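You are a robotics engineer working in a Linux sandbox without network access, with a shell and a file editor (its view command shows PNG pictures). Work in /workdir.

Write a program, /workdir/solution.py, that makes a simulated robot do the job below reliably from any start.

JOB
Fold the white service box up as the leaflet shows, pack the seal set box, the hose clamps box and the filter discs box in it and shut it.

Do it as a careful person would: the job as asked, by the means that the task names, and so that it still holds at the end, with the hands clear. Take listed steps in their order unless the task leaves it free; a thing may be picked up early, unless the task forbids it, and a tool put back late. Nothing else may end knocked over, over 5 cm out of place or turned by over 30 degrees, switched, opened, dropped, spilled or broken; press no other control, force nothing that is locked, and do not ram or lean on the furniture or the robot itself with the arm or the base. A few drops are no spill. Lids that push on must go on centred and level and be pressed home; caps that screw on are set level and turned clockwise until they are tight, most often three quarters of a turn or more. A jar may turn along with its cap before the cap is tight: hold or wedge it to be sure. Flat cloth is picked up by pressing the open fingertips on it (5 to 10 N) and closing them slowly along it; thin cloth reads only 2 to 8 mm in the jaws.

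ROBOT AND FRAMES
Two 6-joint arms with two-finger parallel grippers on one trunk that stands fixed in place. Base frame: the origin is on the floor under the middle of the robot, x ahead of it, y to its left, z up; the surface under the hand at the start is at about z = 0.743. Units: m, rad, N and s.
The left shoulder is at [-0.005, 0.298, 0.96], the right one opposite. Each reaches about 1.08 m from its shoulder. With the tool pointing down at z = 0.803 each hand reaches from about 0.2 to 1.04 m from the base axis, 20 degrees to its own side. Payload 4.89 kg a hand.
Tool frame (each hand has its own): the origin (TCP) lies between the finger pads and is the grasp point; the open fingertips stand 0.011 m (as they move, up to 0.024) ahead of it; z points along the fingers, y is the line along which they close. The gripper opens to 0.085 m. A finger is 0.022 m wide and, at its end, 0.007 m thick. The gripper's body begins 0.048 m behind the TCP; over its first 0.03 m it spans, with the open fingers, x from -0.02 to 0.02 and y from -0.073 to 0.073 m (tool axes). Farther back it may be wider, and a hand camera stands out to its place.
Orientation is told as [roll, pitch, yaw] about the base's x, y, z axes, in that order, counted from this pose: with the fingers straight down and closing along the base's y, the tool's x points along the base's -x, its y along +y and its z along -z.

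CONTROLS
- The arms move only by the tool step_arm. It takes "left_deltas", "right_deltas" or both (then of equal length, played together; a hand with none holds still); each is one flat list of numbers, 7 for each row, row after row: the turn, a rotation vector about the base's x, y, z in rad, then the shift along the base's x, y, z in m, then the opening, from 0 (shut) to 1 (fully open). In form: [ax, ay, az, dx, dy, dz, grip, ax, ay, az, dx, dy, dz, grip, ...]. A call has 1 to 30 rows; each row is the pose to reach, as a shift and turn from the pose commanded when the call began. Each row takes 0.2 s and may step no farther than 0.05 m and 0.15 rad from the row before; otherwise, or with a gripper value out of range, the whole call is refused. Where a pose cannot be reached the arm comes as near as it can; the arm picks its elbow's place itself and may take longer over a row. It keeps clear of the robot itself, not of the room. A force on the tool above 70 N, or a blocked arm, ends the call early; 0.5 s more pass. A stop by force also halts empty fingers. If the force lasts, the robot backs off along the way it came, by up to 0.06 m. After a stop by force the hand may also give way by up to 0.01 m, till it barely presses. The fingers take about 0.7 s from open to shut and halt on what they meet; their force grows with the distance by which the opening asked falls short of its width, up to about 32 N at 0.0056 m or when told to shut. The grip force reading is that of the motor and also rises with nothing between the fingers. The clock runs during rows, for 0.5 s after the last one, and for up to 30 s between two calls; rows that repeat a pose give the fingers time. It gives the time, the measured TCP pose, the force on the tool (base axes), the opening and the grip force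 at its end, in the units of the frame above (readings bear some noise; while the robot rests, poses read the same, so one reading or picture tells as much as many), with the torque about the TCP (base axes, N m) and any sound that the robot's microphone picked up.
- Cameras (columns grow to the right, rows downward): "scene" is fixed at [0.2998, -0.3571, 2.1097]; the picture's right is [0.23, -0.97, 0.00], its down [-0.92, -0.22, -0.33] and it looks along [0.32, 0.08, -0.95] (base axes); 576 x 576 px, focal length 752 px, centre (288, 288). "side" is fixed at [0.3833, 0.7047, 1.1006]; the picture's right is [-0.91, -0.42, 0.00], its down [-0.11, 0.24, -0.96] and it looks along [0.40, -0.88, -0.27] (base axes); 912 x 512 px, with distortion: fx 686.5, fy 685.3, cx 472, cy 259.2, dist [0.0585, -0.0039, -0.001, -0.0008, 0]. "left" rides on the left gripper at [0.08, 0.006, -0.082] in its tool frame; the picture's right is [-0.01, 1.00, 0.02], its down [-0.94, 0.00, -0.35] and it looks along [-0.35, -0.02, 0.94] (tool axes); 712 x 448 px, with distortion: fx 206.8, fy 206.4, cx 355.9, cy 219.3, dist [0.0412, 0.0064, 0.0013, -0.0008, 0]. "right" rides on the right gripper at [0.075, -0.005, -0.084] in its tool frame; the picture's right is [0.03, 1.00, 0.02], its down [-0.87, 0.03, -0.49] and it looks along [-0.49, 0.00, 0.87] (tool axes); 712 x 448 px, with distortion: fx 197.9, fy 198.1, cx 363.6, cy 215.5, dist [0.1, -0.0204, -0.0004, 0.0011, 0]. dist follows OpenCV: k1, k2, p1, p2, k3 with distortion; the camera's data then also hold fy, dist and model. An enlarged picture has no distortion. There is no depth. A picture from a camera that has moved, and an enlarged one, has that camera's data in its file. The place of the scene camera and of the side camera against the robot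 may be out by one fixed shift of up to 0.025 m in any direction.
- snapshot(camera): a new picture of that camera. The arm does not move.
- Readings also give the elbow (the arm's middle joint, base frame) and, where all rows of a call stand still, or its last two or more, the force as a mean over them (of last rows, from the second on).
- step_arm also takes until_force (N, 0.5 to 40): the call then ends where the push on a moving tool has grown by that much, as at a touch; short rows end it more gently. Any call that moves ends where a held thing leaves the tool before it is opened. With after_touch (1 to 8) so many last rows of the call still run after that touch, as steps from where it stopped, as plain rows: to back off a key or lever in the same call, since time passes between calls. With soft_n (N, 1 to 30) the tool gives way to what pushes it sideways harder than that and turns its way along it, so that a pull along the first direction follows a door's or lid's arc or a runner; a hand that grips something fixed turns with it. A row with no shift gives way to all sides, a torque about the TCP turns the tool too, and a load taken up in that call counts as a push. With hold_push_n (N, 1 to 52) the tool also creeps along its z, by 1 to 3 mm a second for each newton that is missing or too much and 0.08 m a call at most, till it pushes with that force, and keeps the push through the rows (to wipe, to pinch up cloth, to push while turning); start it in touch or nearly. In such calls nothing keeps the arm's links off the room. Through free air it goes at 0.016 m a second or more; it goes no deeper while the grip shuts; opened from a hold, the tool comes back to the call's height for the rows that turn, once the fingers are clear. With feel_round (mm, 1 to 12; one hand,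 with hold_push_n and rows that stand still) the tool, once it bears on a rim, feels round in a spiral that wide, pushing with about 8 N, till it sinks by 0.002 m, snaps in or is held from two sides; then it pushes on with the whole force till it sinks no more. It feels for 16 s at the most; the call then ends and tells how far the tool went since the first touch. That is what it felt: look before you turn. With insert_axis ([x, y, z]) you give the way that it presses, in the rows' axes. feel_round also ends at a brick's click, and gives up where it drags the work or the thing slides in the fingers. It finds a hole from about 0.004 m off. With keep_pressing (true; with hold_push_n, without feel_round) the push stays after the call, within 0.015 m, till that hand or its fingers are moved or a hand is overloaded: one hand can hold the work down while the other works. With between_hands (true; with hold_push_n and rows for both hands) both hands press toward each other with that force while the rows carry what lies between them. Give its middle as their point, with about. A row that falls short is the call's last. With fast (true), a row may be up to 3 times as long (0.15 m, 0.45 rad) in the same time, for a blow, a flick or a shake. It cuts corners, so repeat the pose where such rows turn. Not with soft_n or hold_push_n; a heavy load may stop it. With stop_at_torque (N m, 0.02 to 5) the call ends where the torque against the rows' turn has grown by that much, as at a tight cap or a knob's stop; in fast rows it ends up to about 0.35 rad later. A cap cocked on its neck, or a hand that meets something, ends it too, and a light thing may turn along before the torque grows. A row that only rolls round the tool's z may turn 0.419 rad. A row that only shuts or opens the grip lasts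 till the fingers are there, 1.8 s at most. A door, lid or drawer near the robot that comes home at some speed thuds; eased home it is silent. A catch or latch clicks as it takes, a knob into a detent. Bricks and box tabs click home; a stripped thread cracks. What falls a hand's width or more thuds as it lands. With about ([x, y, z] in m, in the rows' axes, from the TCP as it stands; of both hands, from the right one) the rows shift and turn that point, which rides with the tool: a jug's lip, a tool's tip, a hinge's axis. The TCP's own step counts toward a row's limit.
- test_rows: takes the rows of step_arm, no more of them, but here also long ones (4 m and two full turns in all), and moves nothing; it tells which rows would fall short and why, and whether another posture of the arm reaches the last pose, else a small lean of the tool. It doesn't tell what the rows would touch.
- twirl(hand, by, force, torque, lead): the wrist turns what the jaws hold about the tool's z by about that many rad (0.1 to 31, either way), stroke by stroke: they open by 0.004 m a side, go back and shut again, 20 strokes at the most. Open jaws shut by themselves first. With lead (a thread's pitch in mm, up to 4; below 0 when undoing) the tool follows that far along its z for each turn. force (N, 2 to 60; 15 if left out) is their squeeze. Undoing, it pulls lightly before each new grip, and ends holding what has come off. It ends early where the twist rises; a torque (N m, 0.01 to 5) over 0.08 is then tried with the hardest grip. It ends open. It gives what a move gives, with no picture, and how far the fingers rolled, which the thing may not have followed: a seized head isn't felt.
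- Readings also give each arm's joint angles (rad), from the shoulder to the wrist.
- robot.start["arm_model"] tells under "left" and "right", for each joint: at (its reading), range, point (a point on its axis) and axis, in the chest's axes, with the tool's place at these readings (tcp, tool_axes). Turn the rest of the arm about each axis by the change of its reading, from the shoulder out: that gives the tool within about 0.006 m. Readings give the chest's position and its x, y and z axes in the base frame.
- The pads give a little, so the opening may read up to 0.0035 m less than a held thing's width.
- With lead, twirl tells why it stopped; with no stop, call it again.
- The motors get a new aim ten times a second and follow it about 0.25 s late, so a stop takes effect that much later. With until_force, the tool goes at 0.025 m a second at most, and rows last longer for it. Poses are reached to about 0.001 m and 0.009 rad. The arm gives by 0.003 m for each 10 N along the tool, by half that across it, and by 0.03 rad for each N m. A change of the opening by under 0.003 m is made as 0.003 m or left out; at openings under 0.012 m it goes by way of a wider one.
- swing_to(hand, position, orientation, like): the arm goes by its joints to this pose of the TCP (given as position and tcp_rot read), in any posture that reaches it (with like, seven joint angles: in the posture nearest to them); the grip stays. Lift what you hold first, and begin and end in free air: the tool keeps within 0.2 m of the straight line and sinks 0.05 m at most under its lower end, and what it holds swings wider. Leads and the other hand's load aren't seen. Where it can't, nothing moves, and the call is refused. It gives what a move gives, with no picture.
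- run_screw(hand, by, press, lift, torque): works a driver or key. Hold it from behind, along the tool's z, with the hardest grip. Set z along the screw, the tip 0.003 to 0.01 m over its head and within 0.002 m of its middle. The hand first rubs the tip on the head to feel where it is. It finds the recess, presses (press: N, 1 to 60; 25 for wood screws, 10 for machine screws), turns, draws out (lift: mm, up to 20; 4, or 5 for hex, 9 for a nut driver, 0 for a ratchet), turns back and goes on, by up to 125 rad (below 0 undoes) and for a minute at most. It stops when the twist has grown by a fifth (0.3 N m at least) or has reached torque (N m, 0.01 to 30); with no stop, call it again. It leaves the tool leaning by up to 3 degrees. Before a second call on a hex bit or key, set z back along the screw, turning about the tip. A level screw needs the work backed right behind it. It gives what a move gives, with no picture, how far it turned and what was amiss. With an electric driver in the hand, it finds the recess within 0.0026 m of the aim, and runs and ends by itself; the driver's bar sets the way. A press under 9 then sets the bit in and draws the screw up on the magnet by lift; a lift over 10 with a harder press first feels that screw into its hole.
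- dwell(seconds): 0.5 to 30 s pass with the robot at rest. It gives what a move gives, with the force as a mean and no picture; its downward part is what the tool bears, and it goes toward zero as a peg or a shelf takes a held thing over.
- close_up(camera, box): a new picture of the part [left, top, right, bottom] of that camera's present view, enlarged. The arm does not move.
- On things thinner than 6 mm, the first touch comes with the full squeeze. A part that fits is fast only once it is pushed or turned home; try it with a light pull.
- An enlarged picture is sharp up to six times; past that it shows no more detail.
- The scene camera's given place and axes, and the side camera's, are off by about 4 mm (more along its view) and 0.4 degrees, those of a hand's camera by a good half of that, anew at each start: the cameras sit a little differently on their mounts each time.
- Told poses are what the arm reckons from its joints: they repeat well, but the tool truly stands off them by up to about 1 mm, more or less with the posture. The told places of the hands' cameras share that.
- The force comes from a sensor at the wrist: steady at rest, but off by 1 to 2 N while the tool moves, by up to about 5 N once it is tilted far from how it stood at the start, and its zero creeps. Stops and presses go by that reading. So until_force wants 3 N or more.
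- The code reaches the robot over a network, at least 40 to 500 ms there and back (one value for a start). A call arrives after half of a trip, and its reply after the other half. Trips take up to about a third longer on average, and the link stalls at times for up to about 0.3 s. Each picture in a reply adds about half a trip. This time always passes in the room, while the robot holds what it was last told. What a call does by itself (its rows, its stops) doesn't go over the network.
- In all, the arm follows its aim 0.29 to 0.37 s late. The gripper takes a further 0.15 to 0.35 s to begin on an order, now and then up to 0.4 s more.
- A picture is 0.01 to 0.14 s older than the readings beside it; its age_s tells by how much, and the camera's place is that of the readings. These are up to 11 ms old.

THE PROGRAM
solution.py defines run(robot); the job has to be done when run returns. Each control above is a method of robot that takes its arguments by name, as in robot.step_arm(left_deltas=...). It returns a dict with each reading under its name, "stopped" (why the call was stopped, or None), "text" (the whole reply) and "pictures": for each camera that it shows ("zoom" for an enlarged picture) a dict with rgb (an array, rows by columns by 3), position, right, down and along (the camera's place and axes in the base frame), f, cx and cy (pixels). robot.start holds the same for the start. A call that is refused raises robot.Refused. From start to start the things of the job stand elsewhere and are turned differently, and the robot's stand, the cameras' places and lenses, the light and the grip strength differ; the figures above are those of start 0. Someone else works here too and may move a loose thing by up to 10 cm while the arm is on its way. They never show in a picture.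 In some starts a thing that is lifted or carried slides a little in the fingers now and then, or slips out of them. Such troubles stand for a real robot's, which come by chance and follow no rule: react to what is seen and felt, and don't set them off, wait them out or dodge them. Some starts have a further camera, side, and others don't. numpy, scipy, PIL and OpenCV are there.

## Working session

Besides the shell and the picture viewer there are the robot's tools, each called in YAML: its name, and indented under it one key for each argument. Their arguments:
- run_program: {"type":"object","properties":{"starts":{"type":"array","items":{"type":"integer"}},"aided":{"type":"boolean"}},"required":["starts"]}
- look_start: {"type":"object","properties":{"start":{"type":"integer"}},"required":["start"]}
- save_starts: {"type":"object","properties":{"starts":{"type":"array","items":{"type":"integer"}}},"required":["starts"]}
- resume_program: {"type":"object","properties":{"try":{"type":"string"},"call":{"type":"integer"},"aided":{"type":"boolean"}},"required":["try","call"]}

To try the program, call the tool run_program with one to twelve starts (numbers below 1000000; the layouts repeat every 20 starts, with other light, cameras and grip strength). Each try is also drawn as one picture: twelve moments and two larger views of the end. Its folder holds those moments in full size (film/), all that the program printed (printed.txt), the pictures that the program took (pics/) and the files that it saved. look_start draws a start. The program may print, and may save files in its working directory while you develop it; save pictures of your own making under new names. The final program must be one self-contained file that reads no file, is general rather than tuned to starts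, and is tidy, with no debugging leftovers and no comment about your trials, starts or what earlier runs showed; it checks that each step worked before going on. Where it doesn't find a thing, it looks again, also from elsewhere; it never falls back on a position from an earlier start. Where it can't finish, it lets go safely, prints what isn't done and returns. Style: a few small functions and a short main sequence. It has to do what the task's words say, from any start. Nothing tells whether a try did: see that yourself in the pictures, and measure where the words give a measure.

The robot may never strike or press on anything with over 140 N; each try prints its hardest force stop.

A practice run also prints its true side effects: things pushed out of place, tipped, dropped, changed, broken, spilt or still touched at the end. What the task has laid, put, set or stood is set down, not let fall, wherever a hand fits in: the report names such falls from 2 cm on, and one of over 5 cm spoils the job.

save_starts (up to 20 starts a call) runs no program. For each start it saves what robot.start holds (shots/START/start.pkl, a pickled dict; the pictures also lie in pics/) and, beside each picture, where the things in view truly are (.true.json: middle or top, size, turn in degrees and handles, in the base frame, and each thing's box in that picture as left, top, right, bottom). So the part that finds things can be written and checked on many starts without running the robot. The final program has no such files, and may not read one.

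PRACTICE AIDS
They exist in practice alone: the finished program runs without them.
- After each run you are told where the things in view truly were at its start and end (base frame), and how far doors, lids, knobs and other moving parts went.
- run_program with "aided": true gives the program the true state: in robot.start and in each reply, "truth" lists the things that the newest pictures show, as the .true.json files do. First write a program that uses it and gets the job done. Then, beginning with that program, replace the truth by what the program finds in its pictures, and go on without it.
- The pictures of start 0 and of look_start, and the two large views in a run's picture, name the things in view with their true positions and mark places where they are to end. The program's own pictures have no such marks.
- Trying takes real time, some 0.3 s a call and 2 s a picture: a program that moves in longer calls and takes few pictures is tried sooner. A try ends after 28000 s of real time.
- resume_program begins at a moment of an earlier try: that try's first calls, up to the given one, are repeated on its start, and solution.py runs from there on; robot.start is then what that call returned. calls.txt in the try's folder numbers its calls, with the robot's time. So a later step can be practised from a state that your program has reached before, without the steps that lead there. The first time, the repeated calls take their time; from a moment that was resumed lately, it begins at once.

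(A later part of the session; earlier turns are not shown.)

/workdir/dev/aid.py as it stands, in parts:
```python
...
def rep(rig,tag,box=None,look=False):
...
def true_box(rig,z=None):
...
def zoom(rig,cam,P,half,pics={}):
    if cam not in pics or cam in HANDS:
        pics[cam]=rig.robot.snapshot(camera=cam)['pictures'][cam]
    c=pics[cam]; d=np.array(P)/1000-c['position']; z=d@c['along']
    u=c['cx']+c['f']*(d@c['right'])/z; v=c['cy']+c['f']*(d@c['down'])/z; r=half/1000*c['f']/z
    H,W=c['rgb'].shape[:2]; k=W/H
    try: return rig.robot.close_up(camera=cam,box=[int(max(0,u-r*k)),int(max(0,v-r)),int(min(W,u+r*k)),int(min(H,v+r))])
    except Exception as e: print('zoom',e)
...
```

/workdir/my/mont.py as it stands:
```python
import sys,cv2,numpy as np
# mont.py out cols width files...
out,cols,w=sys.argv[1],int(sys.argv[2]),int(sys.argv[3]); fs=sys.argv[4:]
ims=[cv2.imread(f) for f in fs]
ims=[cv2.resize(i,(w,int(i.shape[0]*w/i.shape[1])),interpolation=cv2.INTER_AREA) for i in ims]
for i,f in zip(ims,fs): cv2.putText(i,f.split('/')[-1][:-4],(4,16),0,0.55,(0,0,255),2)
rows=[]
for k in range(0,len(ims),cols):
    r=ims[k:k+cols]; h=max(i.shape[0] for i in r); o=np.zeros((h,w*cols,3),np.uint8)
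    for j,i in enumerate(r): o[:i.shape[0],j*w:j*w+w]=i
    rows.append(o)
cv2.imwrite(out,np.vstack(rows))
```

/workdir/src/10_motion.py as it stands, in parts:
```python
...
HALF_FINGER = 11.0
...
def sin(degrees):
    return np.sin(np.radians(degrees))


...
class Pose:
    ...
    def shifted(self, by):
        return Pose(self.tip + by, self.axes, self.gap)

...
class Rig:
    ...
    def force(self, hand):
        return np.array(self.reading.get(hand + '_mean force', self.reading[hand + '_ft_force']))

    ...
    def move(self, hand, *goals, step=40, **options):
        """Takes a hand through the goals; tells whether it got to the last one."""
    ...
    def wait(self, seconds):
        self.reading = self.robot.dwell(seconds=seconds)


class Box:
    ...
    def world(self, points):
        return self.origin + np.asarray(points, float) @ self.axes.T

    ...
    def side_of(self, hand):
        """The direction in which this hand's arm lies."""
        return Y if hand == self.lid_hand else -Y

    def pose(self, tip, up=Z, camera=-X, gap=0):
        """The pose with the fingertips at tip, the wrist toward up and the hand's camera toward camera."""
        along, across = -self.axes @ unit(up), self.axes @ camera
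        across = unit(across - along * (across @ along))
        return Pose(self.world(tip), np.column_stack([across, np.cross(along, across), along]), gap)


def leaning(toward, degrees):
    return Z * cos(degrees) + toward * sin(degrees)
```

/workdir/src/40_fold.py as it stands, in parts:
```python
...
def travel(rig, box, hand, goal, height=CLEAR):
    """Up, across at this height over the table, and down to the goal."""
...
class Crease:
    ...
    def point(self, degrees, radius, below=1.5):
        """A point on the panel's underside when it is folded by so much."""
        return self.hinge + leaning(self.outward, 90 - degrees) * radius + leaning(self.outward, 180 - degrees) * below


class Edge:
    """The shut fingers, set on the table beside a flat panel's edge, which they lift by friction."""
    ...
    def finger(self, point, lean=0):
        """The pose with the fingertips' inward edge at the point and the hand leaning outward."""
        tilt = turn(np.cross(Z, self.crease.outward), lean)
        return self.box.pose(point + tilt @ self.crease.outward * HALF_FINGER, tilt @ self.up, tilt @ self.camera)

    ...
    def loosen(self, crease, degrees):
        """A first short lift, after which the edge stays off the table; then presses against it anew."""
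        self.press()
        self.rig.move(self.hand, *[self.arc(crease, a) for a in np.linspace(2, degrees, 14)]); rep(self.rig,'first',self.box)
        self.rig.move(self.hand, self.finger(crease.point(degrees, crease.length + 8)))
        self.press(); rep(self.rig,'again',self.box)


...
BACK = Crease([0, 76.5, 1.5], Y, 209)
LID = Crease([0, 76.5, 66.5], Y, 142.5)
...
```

View /workdir/my/a.png

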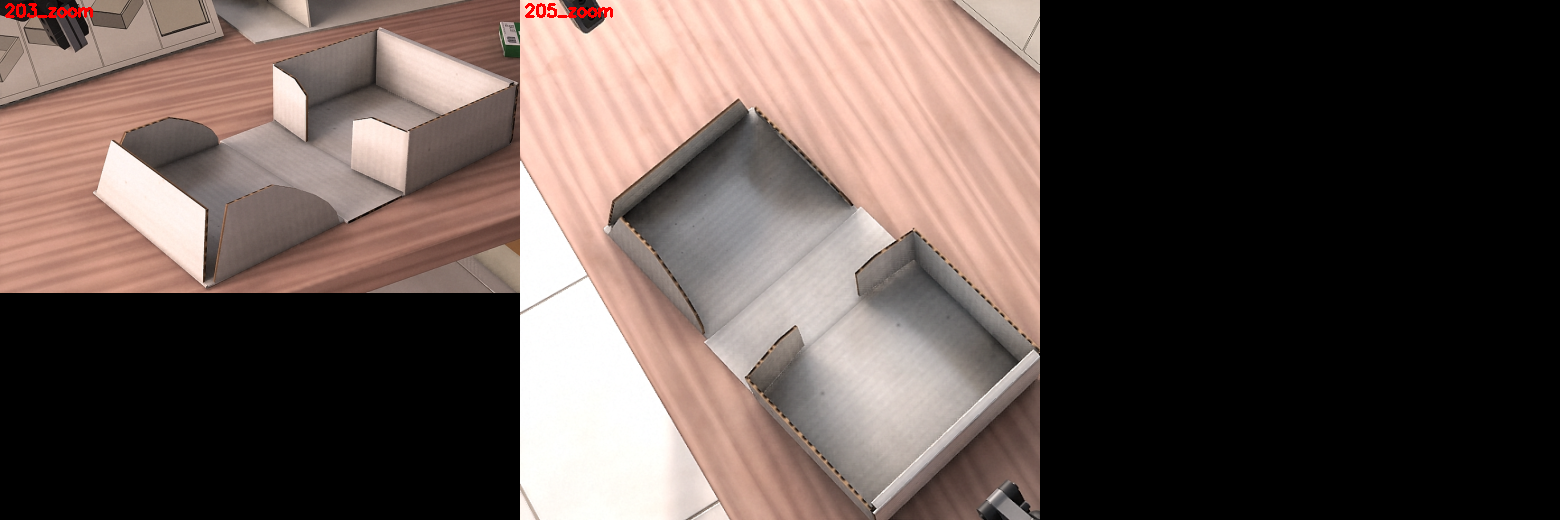

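```bash
cd /workdir && ls && cat src/10_motion.py && cat src/40_fold.py
```

```text
b.sh
dev
last.sh
my
p.sh
pics
runs
shots
solution.py
src
start0
import re

import numpy as np
import cv2
from scipy import ndimage, optimize
from scipy.spatial.transform import Rotation

HANDS = ('left', 'right')
POINTING_DOWN = np.diag([-1.0, 1.0, -1.0])
X, Y, Z = np.eye(3)
FULL_GAP = 85.0
HALF_FINGER = 11.0


class Failed(Exception):
    """A step that could not be done."""


def sin(degrees):
    return np.sin(np.radians(degrees))


def cos(degrees):
    return np.cos(np.radians(degrees))


def unit(vector):
    return np.asarray(vector, float) / np.linalg.norm(vector)


def turn(axis, degrees):
    return Rotation.from_rotvec(unit(axis) * np.radians(degrees)).as_matrix()


def finger_length(gap):
    """How far the fingertips stand ahead of the TCP at this opening."""
    return np.sqrt(57.5 ** 2 - (gap / 2 - 6) ** 2) - 33.2


class Pose:
    """A hand's pose in the base frame: the point between the fingertips, the tool's axes, the opening."""

    def __init__(self, tip, axes, gap):
        self.tip, self.axes, self.gap = np.asarray(tip, float), axes, gap
        self.tcp = self.tip - axes[:, 2] * finger_length(gap)

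    def shifted(self, by):
        return Pose(self.tip + by, self.axes, self.gap)

    def opened(self, gap):
        return Pose(self.tip, self.axes, gap)

    def jaws(self, gap):
        """The pose that only the jaws' moving leads to."""
        return Pose(self.tcp + self.axes[:, 2] * finger_length(gap), self.axes, gap)

    def way_to(self, goal, step):
        """Poses along the straight way to the goal, one for each row."""
        spin = Rotation.from_matrix(goal.axes @ self.axes.T).as_rotvec()
        angle = np.linalg.norm(spin)
        length = np.linalg.norm(goal.tip - self.tip) + abs(finger_length(goal.gap) - finger_length(self.gap))
        rows = int(np.ceil(max(1, length / step, angle / 0.13)))
        return [Pose(self.tip + (goal.tip - self.tip) * t, Rotation.from_rotvec(spin * t).as_matrix() @ self.axes,
                     self.gap + (goal.gap - self.gap) * t) for t in np.arange(1, rows + 1) / rows]


class Rig:
    """The robot, with its last reading and the poses that its hands were told."""

    def __init__(self, robot):
        self.robot, self.reading = robot, robot.start
        self.told = {hand: self.measured(hand) for hand in HANDS}

    def measured(self, hand):
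        axes = Rotation.from_euler('xyz', self.reading[hand + '_tcp_rot']).as_matrix() @ POINTING_DOWN
        gap = float(np.clip(1000 * self.reading[hand + '_width'], 0, FULL_GAP))
        return Pose(1000 * np.array(self.reading[hand + '_position']) + axes[:, 2] * finger_length(gap), axes, gap)

    def force(self, hand):
        return np.array(self.reading.get(hand + '_mean force', self.reading[hand + '_ft_force']))

    def rows(self, hand, poses):
        start = self.told[hand]
        return [float(number) for pose in poses for number in (
            *Rotation.from_matrix(pose.axes @ start.axes.T).as_rotvec(),
            *(pose.tcp - start.tcp) / 1000, np.clip(pose.gap / FULL_GAP, 0, 1))]

    def move(self, hand, *goals, step=40, **options):
        """Takes a hand through the goals; tells whether it got to the last one."""
        poses = [self.told[hand]]
        for goal in goals:
            poses += poses[-1].way_to(goal, step)
        poses = poses[1:]
        while poses:
            part = poses[:30]
            self.reading = self.robot.step_arm(**{hand + '_deltas': self.rows(hand, part)}, **options)
            self.told[hand], done = part[-1], len(part)
            if self.reading['stopped'] or 'short by' in self.reading['text']:
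                row = re.search(r'in row (\d+)', self.reading['text'])
                done = int(row[1]) if row else done
                self.told[hand] = part[done - 1]
                self.told = {each: self.measured(each).jaws(self.told[each].gap) for each in HANDS}
                if 'left the tool' not in self.reading['text']:
                    return False
            poses = poses[done:]
        return True

    def wait(self, seconds):
        self.reading = self.robot.dwell(seconds=seconds)


class Box:
    """The box's frame: origin on the table under the floor's middle, x away from the robot, y toward the lid."""

    def __init__(self, origin, heading):
        self.origin, self.heading = np.array(origin, float), heading
        to_lid = turn(Z, heading) @ Y
        away = np.cross(to_lid, Z) * np.sign(to_lid[1])
        self.axes = np.column_stack([away, to_lid, Z])
        self.lid_hand, self.front_hand = HANDS if to_lid[1] > 0 else HANDS[::-1]

    def world(self, points):
        return self.origin + np.asarray(points, float) @ self.axes.T

    def local(self, points):
        return (np.asarray(points, float) - self.origin) @ self.axes

    def side_of(self, hand):
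        """The direction in which this hand's arm lies."""
        return Y if hand == self.lid_hand else -Y

    def pose(self, tip, up=Z, camera=-X, gap=0):
        """The pose with the fingertips at tip, the wrist toward up and the hand's camera toward camera."""
        along, across = -self.axes @ unit(up), self.axes @ camera
        across = unit(across - along * (across @ along))
        return Pose(self.world(tip), np.column_stack([across, np.cross(along, across), along]), gap)


def leaning(toward, degrees):
    return Z * cos(degrees) + toward * sin(degrees)



CLEAR = 130


def travel(rig, box, hand, goal, height=CLEAR):
    """Up, across at this height over the table, and down to the goal."""
    now, level = rig.told[hand], box.origin[2] + height
    start, end = [pose.shifted(Z * max(0, level - pose.tip[2])) for pose in (now, goal)]
    way = [start, end, goal]
    if start.axes[:, 0] @ end.axes[:, 0] < -0.3:
        middle = box.local((start.tip + end.tip) / 2)
        way.insert(1, box.pose(middle, Z, box.side_of(hand) - X, goal.gap))
    return rig.move(hand, *way)


def stand_by(rig, box, hand, height=CLEAR):
    own = box.side_of(hand)
    travel(rig, box, hand, box.pose(Y * 60 + own * 260 - X * 60 + Z * 230, leaning(own, 15)), height)


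def hold(rig, box, hand, x, y, lean=35, newtons=32, z=3, camera=1):
    """Pins the card to the table with the shut fingers."""
    own = box.side_of(hand)
    touch = box.pose(np.array([x, y, z]) - leaning(own, lean + 90) * HALF_FINGER, leaning(own, lean), own * camera)
    travel(rig, box, hand, touch.shifted(Z * 10))
    free = rig.force(hand)
    rig.move(hand, touch.shifted(-Z * 6), step=3)
    for _ in range(4):
        spare = rig.force(hand) - free - Z * newtons
        if np.abs(spare).max() < 4:
            return
        rig.move(hand, rig.told[hand].shifted(spare / [5, 5, 3]), step=2)


class Crease:
    """A level crease, and the panel that lies outward of it."""

    def __init__(self, hinge, outward, length):
        self.hinge, self.outward, self.length = np.array(hinge, float), outward, length

    def point(self, degrees, radius, below=1.5):
        """A point on the panel's underside when it is folded by so much."""
        return self.hinge + leaning(self.outward, 90 - degrees) * radius + leaning(self.outward, 180 - degrees) * below


class Edge:
    """The shut fingers, set on the table beside a flat panel's edge, which they lift by friction."""

    def __init__(self, rig, box, hand, crease, up=Z, camera=-X):
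        self.rig, self.box, self.hand, self.crease, self.up, self.camera = rig, box, hand, crease, up, camera
        self.bite = 1.5
        travel(rig, box, hand, self.finger(crease.point(0, crease.length + 6, -8)))
        self.free = rig.force(hand)
        for depth in (3.5, 5.5):
            rig.move(hand, self.finger(crease.point(0, crease.length + 6, depth)), step=3)
            if self.felt()[2] > 3:
                break
        self.depth = depth - max(0, self.felt()[2] - 3) / 3

    def felt(self):
        return (self.rig.force(self.hand) - self.free) @ self.box.axes

    def finger(self, point, lean=0):
        """The pose with the fingertips' inward edge at the point and the hand leaning outward."""
        tilt = turn(np.cross(Z, self.crease.outward), lean)
        return self.box.pose(point + tilt @ self.crease.outward * HALF_FINGER, tilt @ self.up, tilt @ self.camera)

    def press(self):
        crease = self.crease
        against = lambda: self.finger(crease.point(0, crease.length - self.bite, self.depth))
        self.rig.move(self.hand, self.finger(crease.point(0, crease.length + 6, self.depth)), against(), step=4)
        for _ in range(4):
            missing = 8.5 - self.felt() @ crease.outward
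            print('   push',round(1.5-self.depth,1),round(self.bite,1),self.felt())
            if missing < 1.5:
                return
            self.bite += min(2.5, missing / 3)
            self.rig.move(self.hand, against())

    def arc(self, crease, degrees):
        bite = np.interp(degrees, [0, 30, 80], [self.bite, self.bite + 2, 13])
        return self.finger(crease.point(degrees, crease.length - bite, np.interp(degrees, [30, 80], [self.depth, 1.5])))

    def loosen(self, crease, degrees):
        """A first short lift, after which the edge stays off the table; then presses against it anew."""
        self.press()
        self.rig.move(self.hand, *[self.arc(crease, a) for a in np.linspace(2, degrees, 14)]); rep(self.rig,'first',self.box)
        self.rig.move(self.hand, self.finger(crease.point(degrees, crease.length + 8)))
        self.press(); rep(self.rig,'again',self.box)


def fold_over(rig, box, hand, crease, angle, up=Z, camera=-X, seconds=5):
    edge = Edge(rig, box, hand, crease, up, camera)
    edge.loosen(crease, 24)
    rig.move(hand, *[edge.arc(crease, a) for a in np.linspace(4, angle, 30)]); rep(rig,'end',box)
    rig.wait(seconds)
    rig.move(hand, *[edge.arc(crease, a) for a in np.linspace(angle, 70, 10)]); rep(rig,'rest',box)


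def fold_ear(rig, box, hand, side, end, angle=143):
    hinge = np.array([side * 91.5, end * 73.5, 13])

    def at(degrees, off=1.5):
        behind = lambda a: X * side * cos(a) + Y * end * sin(a)
        facing = behind(np.clip(degrees, 10, 130))
        tip = hinge + behind(degrees + 90) * 46 + behind(degrees) * off + leaning(facing, 105) * HALF_FINGER
        return box.pose(tip, leaning(facing, 15), facing)

    travel(rig, box, hand, at(-35, 8))
    rig.move(hand, *[at(a) for a in np.linspace(-35, angle, 28)]); rep(rig,angle,box)
    rig.wait(4)
    rig.move(hand, *[at(a) for a in np.linspace(angle, 65, 10)]); rep(rig,'rest',box)


def square_up(rig, box, hand, side):
    """Nudges a side wall upright."""
    own = box.side_of(hand)
    at = lambda x: box.pose(X * side * (x + HALF_FINGER) + own * 20 + Z * 45, leaning(own, 20))
    travel(rig, box, hand, at(118))
    rig.move(hand, at(91.5), at(91.5), at(91.5), at(105), step=8)


FRONT = Crease([0, -76.5, 1.5], -Y, 133.5)
WALL_TOP = Crease([0, -76.5, 66.7], -Y, 68.3)
INNER = Crease([0, -69.7, 66.7], -Y, 61.5)


def raise_front(rig, box, hand):
    edge = Edge(rig, box, hand, FRONT, Z, -Y)
    edge.press()
    for a0 in range(0,36,6):
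        rig.move(hand, *[edge.arc(FRONT,a) for a in np.linspace(a0+1,a0+6,6)]); rep(rig,a0+6,box)
    rig.move(hand, edge.finger(FRONT.point(30,145))); edge.press(); rep(rig,'again',box)
    way = []
    for a in np.linspace(2, 91, 40):
        radius = np.interp(a, [0, 15, 45, 75], [133.5 - edge.bite, 131.5 - edge.bite, 128 - edge.bite, 88])
        way.append(edge.finger(FRONT.point(a, radius), np.interp(a, [5, 65, 90], [0, 30, 15])))
    for i in range(0,40,8):
        rig.move(hand, *way[i:i+8]); rep(rig,i,box)
    rig.move(hand, *[edge.finger(WALL_TOP.point(a, 23), np.interp(a, [90, 160, 190], [15, 0, -10]))
                     for a in np.linspace(95, 188, 14)]); rep(rig,'top',box)
    rig.wait(4)
    rig.move(hand, edge.finger([0, -75, 100]), edge.finger([0, -160, 100], 10), step=8); rep(rig,'rest',box)


def straddle(box, outer, inner):
    """The pose with one fingertip at each of these points, across the front wall."""
    across = inner - outer
    return box.pose((outer + inner) / 2, np.cross(X, across), -X, np.linalg.norm(across))


def roll_over(rig, box, hand):
    level, outer = INNER.point(180, 56), np.array([0, -78.5, 14])
    way = []
    for back in np.linspace(80, 0, 24):
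        tip = FRONT.hinge + turn(X, back) @ (INNER.point(180, 56 + back / 6) - FRONT.hinge)
        way.append(straddle(box, tip - turn(X, -back / 5) @ (level - outer), tip))
    travel(rig, box, hand, way[0], 150); rep(rig,'near',box,[hand])
    rig.move(hand, *way, step=8); rep(rig,'level',box)
    rig.move(hand, *[straddle(box, outer, INNER.point(a, 56)) for a in np.linspace(183, 250, 23)]); rep(rig,250,box)
    rig.move(hand, straddle(box, outer + Z, outer + Z + Y * 10), step=1.5); rep(rig,270,box); print(rig.reading[hand+'_width'],rig.told[hand].gap)
    rig.move(hand, *[rig.told[hand].opened(0)]*5); rep(rig,'shut',box); print(rig.reading[hand+'_width'])


BACK = Crease([0, 76.5, 1.5], Y, 209)
LID = Crease([0, 76.5, 66.5], Y, 142.5)
FLAP = Crease([0, 284, 1.5], Y, 57)
```

```bash
cd /workdir && cat dev/aid.py && echo ------- && cat dev/t.py && echo ------ && cat b.sh p.sh last.sh && ls my dev src && cat my/cam.py my/tr.py
```

```text
# ---- practice aids
np.set_printoptions(precision=1, suppress=True, linewidth=170)
LAST={}; TRUTH={}; FRESH={}
class Spy:
    def __init__(s,robot): s._r=robot; s.start=robot.start; s.Refused=robot.Refused; s._note(robot.start); s.n=0
    def _note(s,r):
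        tr=r.get('truth')
        if tr:
            FRESH.clear()
            for t in tr: FRESH[t['name'].replace('white service box','B')]=t
            TRUTH.update(FRESH)
    def __getattr__(s,k):
        f=getattr(s._r,k)
        def g(**kw):
            r=f(**kw); s._note(r); s.n+=1
            for l in r['text'].split('\n'):
                if k in('step_arm','dwell') and not l.startswith(('clock','left_','right_','chest','hardest press','stops so far')) and 'joints allow' not in l and 'changed by as much' not in l: print('   !',s.n,l[:170])
            if 'leant' in r['text'] and r.get('stopped'): raise RuntimeError('leant')
            return r
        return g
SH={'left side':'sL','right side':'sR','left front ear':'efL','right front ear':'efR','left back ear':'ebL','right back ear':'ebR','front wall':'fw','wall top':'wt','inner wall':'iw','back wall':'bw','lid':'lid','left lid wing':'wL','right lid wing':'wR','lid flap':'flap'}
def rep(rig,tag,box=None,look=False):
    if look:
        seen={}
        for c in (('scene','left','right') if look is True else look):
            rig.robot.snapshot(camera=c); seen.update(FRESH)
        FRESH.update(seen)
    M=np.eye(3) if box is None else box.axes
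    b=FRESH.get('B'); now={v:round(FRESH['B '+k]['now']) for k,v in SH.items() if 'B '+k in FRESH}
    if b: now['B']=(b['centre'],b['yaw'],b['tilt'])
    print('[%d] %s t=%.0f'%(rig.robot.n,tag,rig.reading['clock']),'FL',rig.force('left')@M,'FR',rig.force('right')@M,' '.join('%s=%s'%(v,n) for v,n in now.items() if LAST.get(v,0)!=n)); LAST.update(now)
PIV={'B':(0,0),'B left side':(-91.5,0),'B right side':(91.5,0),'B front wall':(0,-76.5),'B back wall':(0,76.5)}
def true_box(rig,z=None):
    rig.robot.snapshot(camera='scene'); T=dict(FRESH)
    piv=dict(PIV)
    flat=lambda n: n in T and abs(T[n]['now'])<3
    if flat('B back wall'):
        piv['B lid']=(0,141.5)
        if flat('B lid'): piv.update({'B lid flap':(0,284),'B left lid wing':(-87.5,212.7),'B right lid wing':(87.5,212.7)})
    if flat('B front wall'): piv['B wall top']=(0,-141.7)
    ks=[k for k in piv if k in T]
    a=np.array([piv[k] for k in ks],float); b=np.array([T[k].get('pivot',T[k]['centre']) for k in ks])*1000
    za=(a-a.mean(0))@[1,1j]; zb=(b-b.mean(0))[:,:2]@[1,1j]; h=np.degrees(np.angle(np.sum(zb*za.conj())))
    o=b.mean(0)-turn(Z,h)@[*a.mean(0),1.5]
    if z is not None: o[2]=z
    return Box(o,h)
def zoom(rig,cam,P,half,pics={}):
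    if cam not in pics or cam in HANDS:
        pics[cam]=rig.robot.snapshot(camera=cam)['pictures'][cam]
    c=pics[cam]; d=np.array(P)/1000-c['position']; z=d@c['along']
    u=c['cx']+c['f']*(d@c['right'])/z; v=c['cy']+c['f']*(d@c['down'])/z; r=half/1000*c['f']/z
    H,W=c['rgb'].shape[:2]; k=W/H
    try: return rig.robot.close_up(camera=cam,box=[int(max(0,u-r*k)),int(max(0,v-r)),int(min(W,u+r*k)),int(min(H,v+r))])
    except Exception as e: print('zoom',e)
def fk(rig,hand):
    m=rig.robot.start['arm_model'][hand]; q=rig.reading[hand+'_joint angles']; R=np.eye(3); t=np.zeros(3); out=[]
    for p,a,q0,q1 in zip(m['point'],m['axis'],m['at'],q):
        p=np.array(p); out.append(R@p+t); r=Rotation.from_rotvec(np.array(a)*(q1-q0)).as_matrix(); t=t+R@(p-r@p); R=R@r
    return 1000*(np.array(out+[R@m['tcp']+t])+[0,0,.96])
def run(robot):
    try: trial(Rig(Spy(robot)))
    except Exception:
        import traceback; print(traceback.format_exc()[-900:])
    print(' '*2600)
-------
def trial(rig):
    box=Box([659.3,-43.3,732.5],7.2); L,F=box.lid_hand,box.front_hand
    travel(rig,box,L,box.pose([100,330,200],leaning(Y,20)))
    hold(rig,box,F,0,195,40,camera=-1); rep(rig,'hold',box,[L])
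    for side in (1,-1):
        fold_over(rig,box,L,Crease([side*87.5,230,1.5],X*side,55.5),163,leaning(Y,20))
    fold_over(rig,box,L,FLAP,178,Z,Y,10)
    travel(rig,box,L,box.pose([0,330,200],leaning(Y,20))); stand_by(rig,box,F); rep(rig,'done',box,True)
    zoom(rig,'side',box.world([0,150,30]),130)
    zoom(rig,'scene',box.world([0,120,30]),220)
------
#!/bin/bash
cd /workdir; cat "$@" > solution.py
#!/bin/bash
cd /workdir; d=$(./last.sh $1); echo $d $(tail -1 $d/calls.txt); grep -v '^ *$' $d/printed.txt
rm -f my/a.png; ls $d/pics/*zoom.png >/dev/null 2>&1 && python3 my/mont.py my/a.png 3 520 $(ls $d/pics/*zoom.png | tail -6)
#!/bin/bash
ls -d /workdir/runs/* | sort -V | tail -${1:-1} | head -1
dev:
aid.py
e1.py
e2.py
lib0.py
t.py

my:
a.png
b.png
cam.py
mont.py
rect.py
scenes0.png
scenes1.png
scenes2.png
scenes3.png
tr.py
wide.py

src:
10_motion.py
40_fold.py
import numpy as np,cv2,pickle,json
def project(c,P):
    d=np.asarray(P,float)-c['position']; z=d@np.array(c['along']); x=d@np.array(c['right'])/z; y=d@np.array(c['down'])/z
    if c.get('dist') is not None:
        k1,k2,p1,p2,k3=c['dist']; r=x*x+y*y; f=1+k1*r+k2*r*r+k3*r**3
        x,y=x*f+2*p1*x*y+p2*(r+2*x*x), y*f+p1*(r+2*y*y)+2*p2*x*y
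    return np.stack([c['cx']+c['f']*x,c['cy']+c.get('fy',c['f'])*y],-1)
def load(f):
    c=json.load(open(f[:-4]+'.json')); c['rgb']=cv2.imread(f)[:,:,::-1].copy()
    for k in ('position','right','down','along'): c[k]=np.array(c[k])
    return c
def sample(c,P):
    uv=project(c,P).astype(np.float32)-0.5
    return cv2.remap(c['rgb'],uv[...,0],uv[...,1],cv2.INTER_CUBIC)
import json,glob,numpy as np,pickle
def truth(i):
    T={}
    for f in glob.glob(f'/workdir/shots/{i}/pics/*.true.json'):
        for t in json.load(open(f))['things']:
            T[t['name'].replace('white service box','B')]=t
    return T
if __name__=='__main__':
    names=set()
    for i in range(20):
        T=truth(i); names|=set(T)
        s=pickle.load(open(f'/workdir/shots/{i}/start.pkl','rb'))
        b=T['B']
        print(i,b['centre'],b['size'],b['yaw'],T.get('B inside',{}).get('size'),[ (T[n]['centre'][:2],[int(1000*x) for x in T[n]['size']]) for n in ('seal set box','hose clamps box','filter discs box') if n in T])
    print(names)
    for i in (0,4,15):
        T=truth(i); b=T['B']; y=np.radians(b['yaw']); R=np.array([[np.cos(y),-np.sin(y),0],[np.sin(y),np.cos(y),0],[0,0,1]])
        L=lambda p:np.round((np.array(p)-b['centre'])@R*1000).astype(int).tolist()
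        for n,t in sorted(T.items()):
            if 'pivot' in t: print(n,'c',L(t['centre']),'p',L(t['pivot']),'ax',np.round(np.array(t['axis'])@R,1),[L(h) for h in t.get('handles',[])],t['shut_open'],t['now'])
```

```bash
cd /workdir && ls runs | tail -5 && ls runs/029_start6 runs/029_start6/pics runs/029_start6/film | head -80; tail -5 runs/029_start6/calls.txt | cut -c1-200
```

```text
025_start6
026_start6
027_start6
028_start6
029_start6
runs/029_start6:
calls.txt
film
film.png
pics
printed.txt
solution.py

runs/029_start6/film:
00_305s.png
01_321s.png
02_339s.png
03_357s.png
04_378s.png
05_400s.png
06_400s.png
07_426s.png
08_455s.png
09_467s.png
10_469s.png
11_470s.png

runs/029_start6/pics:
161_left.json
161_left.png
199_scene.json
199_scene.png
200_left.json
200_left.png
201_right.json
201_right.png
202_side.json
202_side.png
203_zoom.json
203_zoom.png
204_scene.json
204_scene.png
205_zoom.json
205_zoom.png
157 468.1 s snapshot
158 468.5 s snapshot
159 469.0 s close_up
160 469.4 s snapshot
161 469.9 s close_up
```

```bash
cd /workdir && python3 my/mont.py my/a.png 2 760 start0/pics/000_scene.png start0/pics/000_side.png start0/pics/000_left.png start0/pics/000_right.png
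```

```text
(no output)
```

View /workdir/my/a.png

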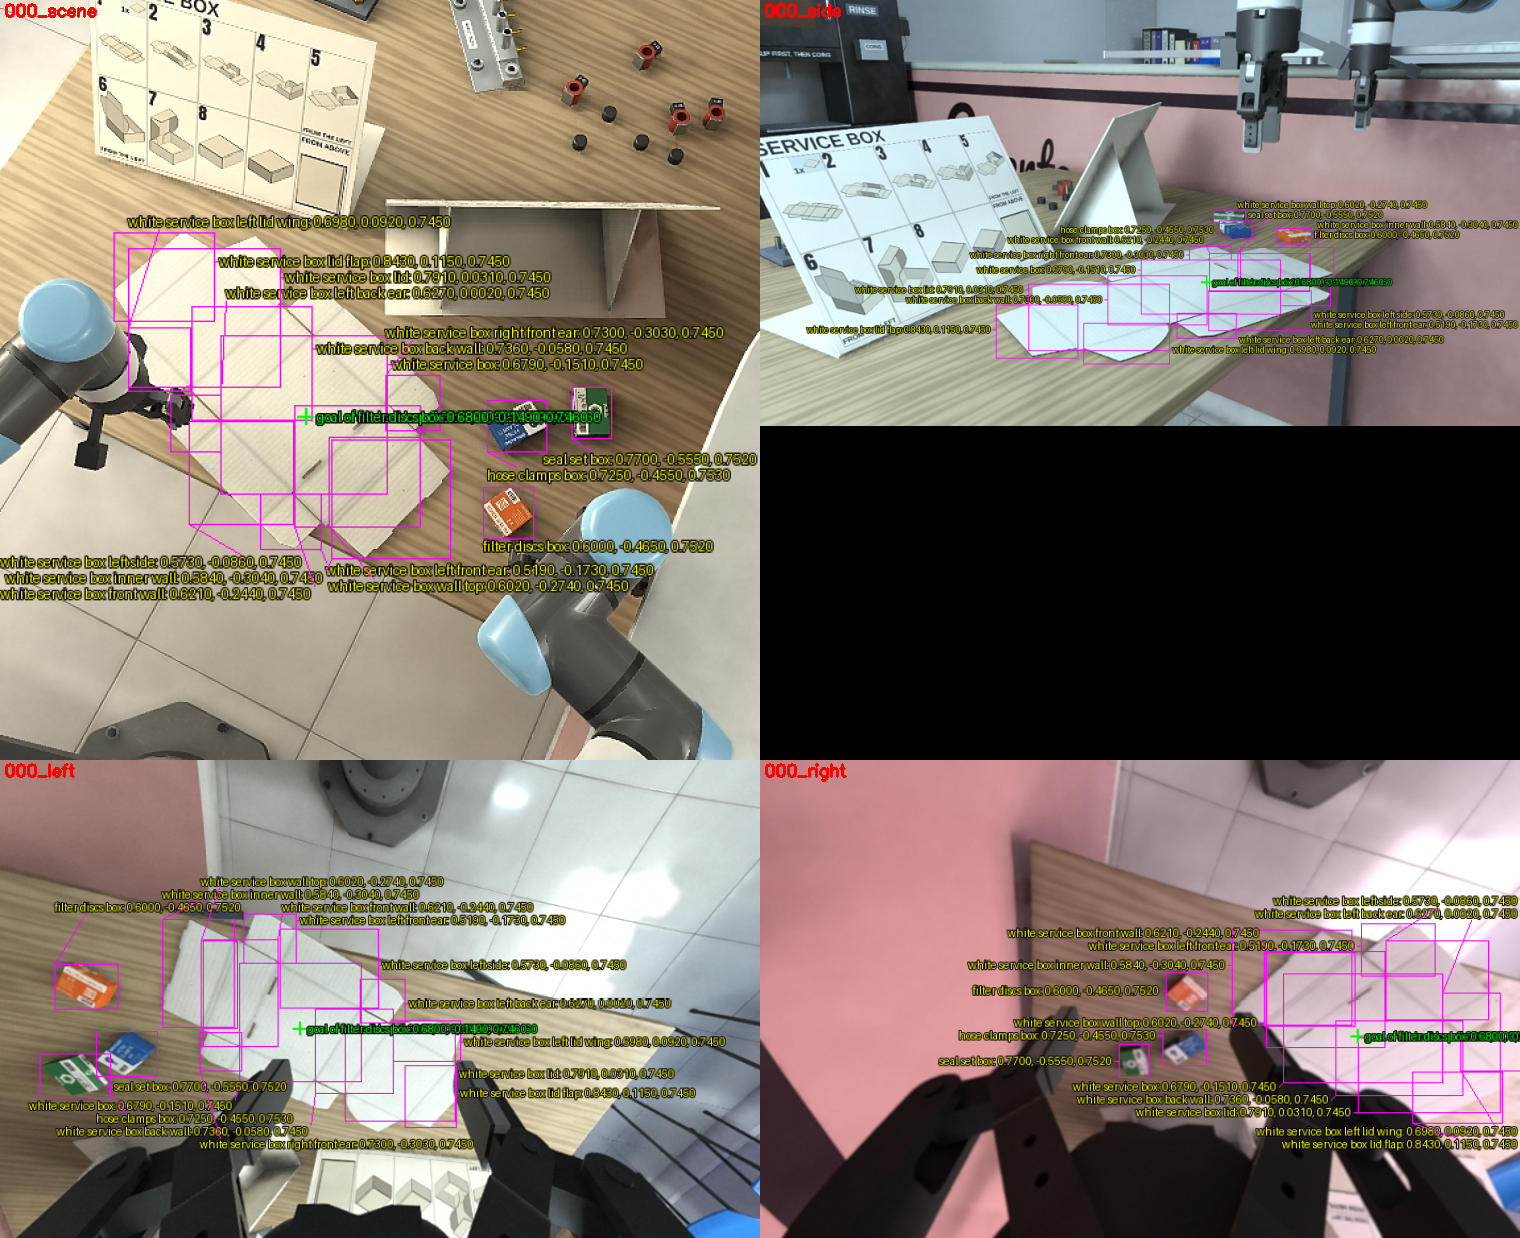

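```bash
cd /workdir && python3 - <<'E'
s=open('src/40_fold.py').read()
old=s[s.index('def hold('):s.index('class Crease')]
new='''def bear_on(rig, box, hand, touch, newtons):
    """Sets the fingers down at a pose and presses straight down."""
    travel(rig, box, hand, touch.shifted(Z * 10))
    free = rig.force(hand)
    rig.move(hand, touch.shifted(-Z * newtons / 5), step=3)
    for _ in range(4):
        spare = rig.force(hand) - free - Z * newtons
        if np.abs(spare).max() < 4:
            return
        rig.move(hand, rig.told[hand].shifted(spare / [5, 5, 3]), step=2)


def hold(rig, box, hand, x, y, lean=35, newtons=32, z=3, camera=1):
    """Pins the card to the table with the shut fingers."""
    own = box.side_of(hand)
    tip = np.array([x, y, z]) - leaning(own, lean + 90) * HALF_FINGER
    bear_on(rig, box, hand, box.pose(tip, leaning(own, lean), own * camera), newtons)


def hold_rim(rig, box, hand):
    """Pins the tray down by the outer edge of its front wall."""
    bear_on(rig, box, hand, box.pose([0, -78, 68.2] + leaning(-Y, 105) * 5, leaning(-Y, 15), -Y), 18)


'''
open('src/40_fold.py','w').write(s.replace(old,new))
E
cat > dev/t.py <<'E'
def trial(rig):
    box=true_box(rig,732.5); print(box.origin,box.heading); L,F=box.lid_hand,box.front_hand
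    hold_rim(rig,box,F); rep(rig,'hold',box,[L])
    edge=Edge(rig,box,L,BACK,Z,Y)
    edge.loosen(BACK,20)
    way=[edge.finger(BACK.point(a,np.interp(a,[0,15,45,80],[209-edge.bite,207-edge.bite,200,190])),np.interp(a,[5,45,90],[0,35,25])) for a in np.linspace(2,90,36)]
    for i in range(0,36,9):
        rig.move(L,*way[i:i+9]); rep(rig,i,box)
    rep(rig,'up',box,['scene'])
    for a0 in range(90,180,15):
        rig.move(L,*[edge.finger(LID.point(a,125),np.interp(a,[90,180],[25,25])) if 0 else box.pose(LID.point(a,125)+leaning(Y,115)*HALF_FINGER+leaning(Y,180-a)*max(0,22*sin(a-155)),leaning(Y,25),Y) for a in np.linspace(a0+2.5,a0+15,6)]); rep(rig,a0+15,box)
        if a0 in (135,150): zoom(rig,'side',box.world([0,0,60]),110)
    rig.wait(4); rep(rig,'held',box)
    zoom(rig,'side',box.world([0,0,60]),110)
    rig.move(L,rig.told[L].shifted(Z*80),step=8); rep(rig,'off',box,True)
    rig.wait(4); rep(rig,'later',box)
    zoom(rig,'side',box.world([0,0,60]),110)
E
./b.sh src/10_motion.py src/40_fold.py dev/aid.py dev/t.py
```

```text
(no output)
```

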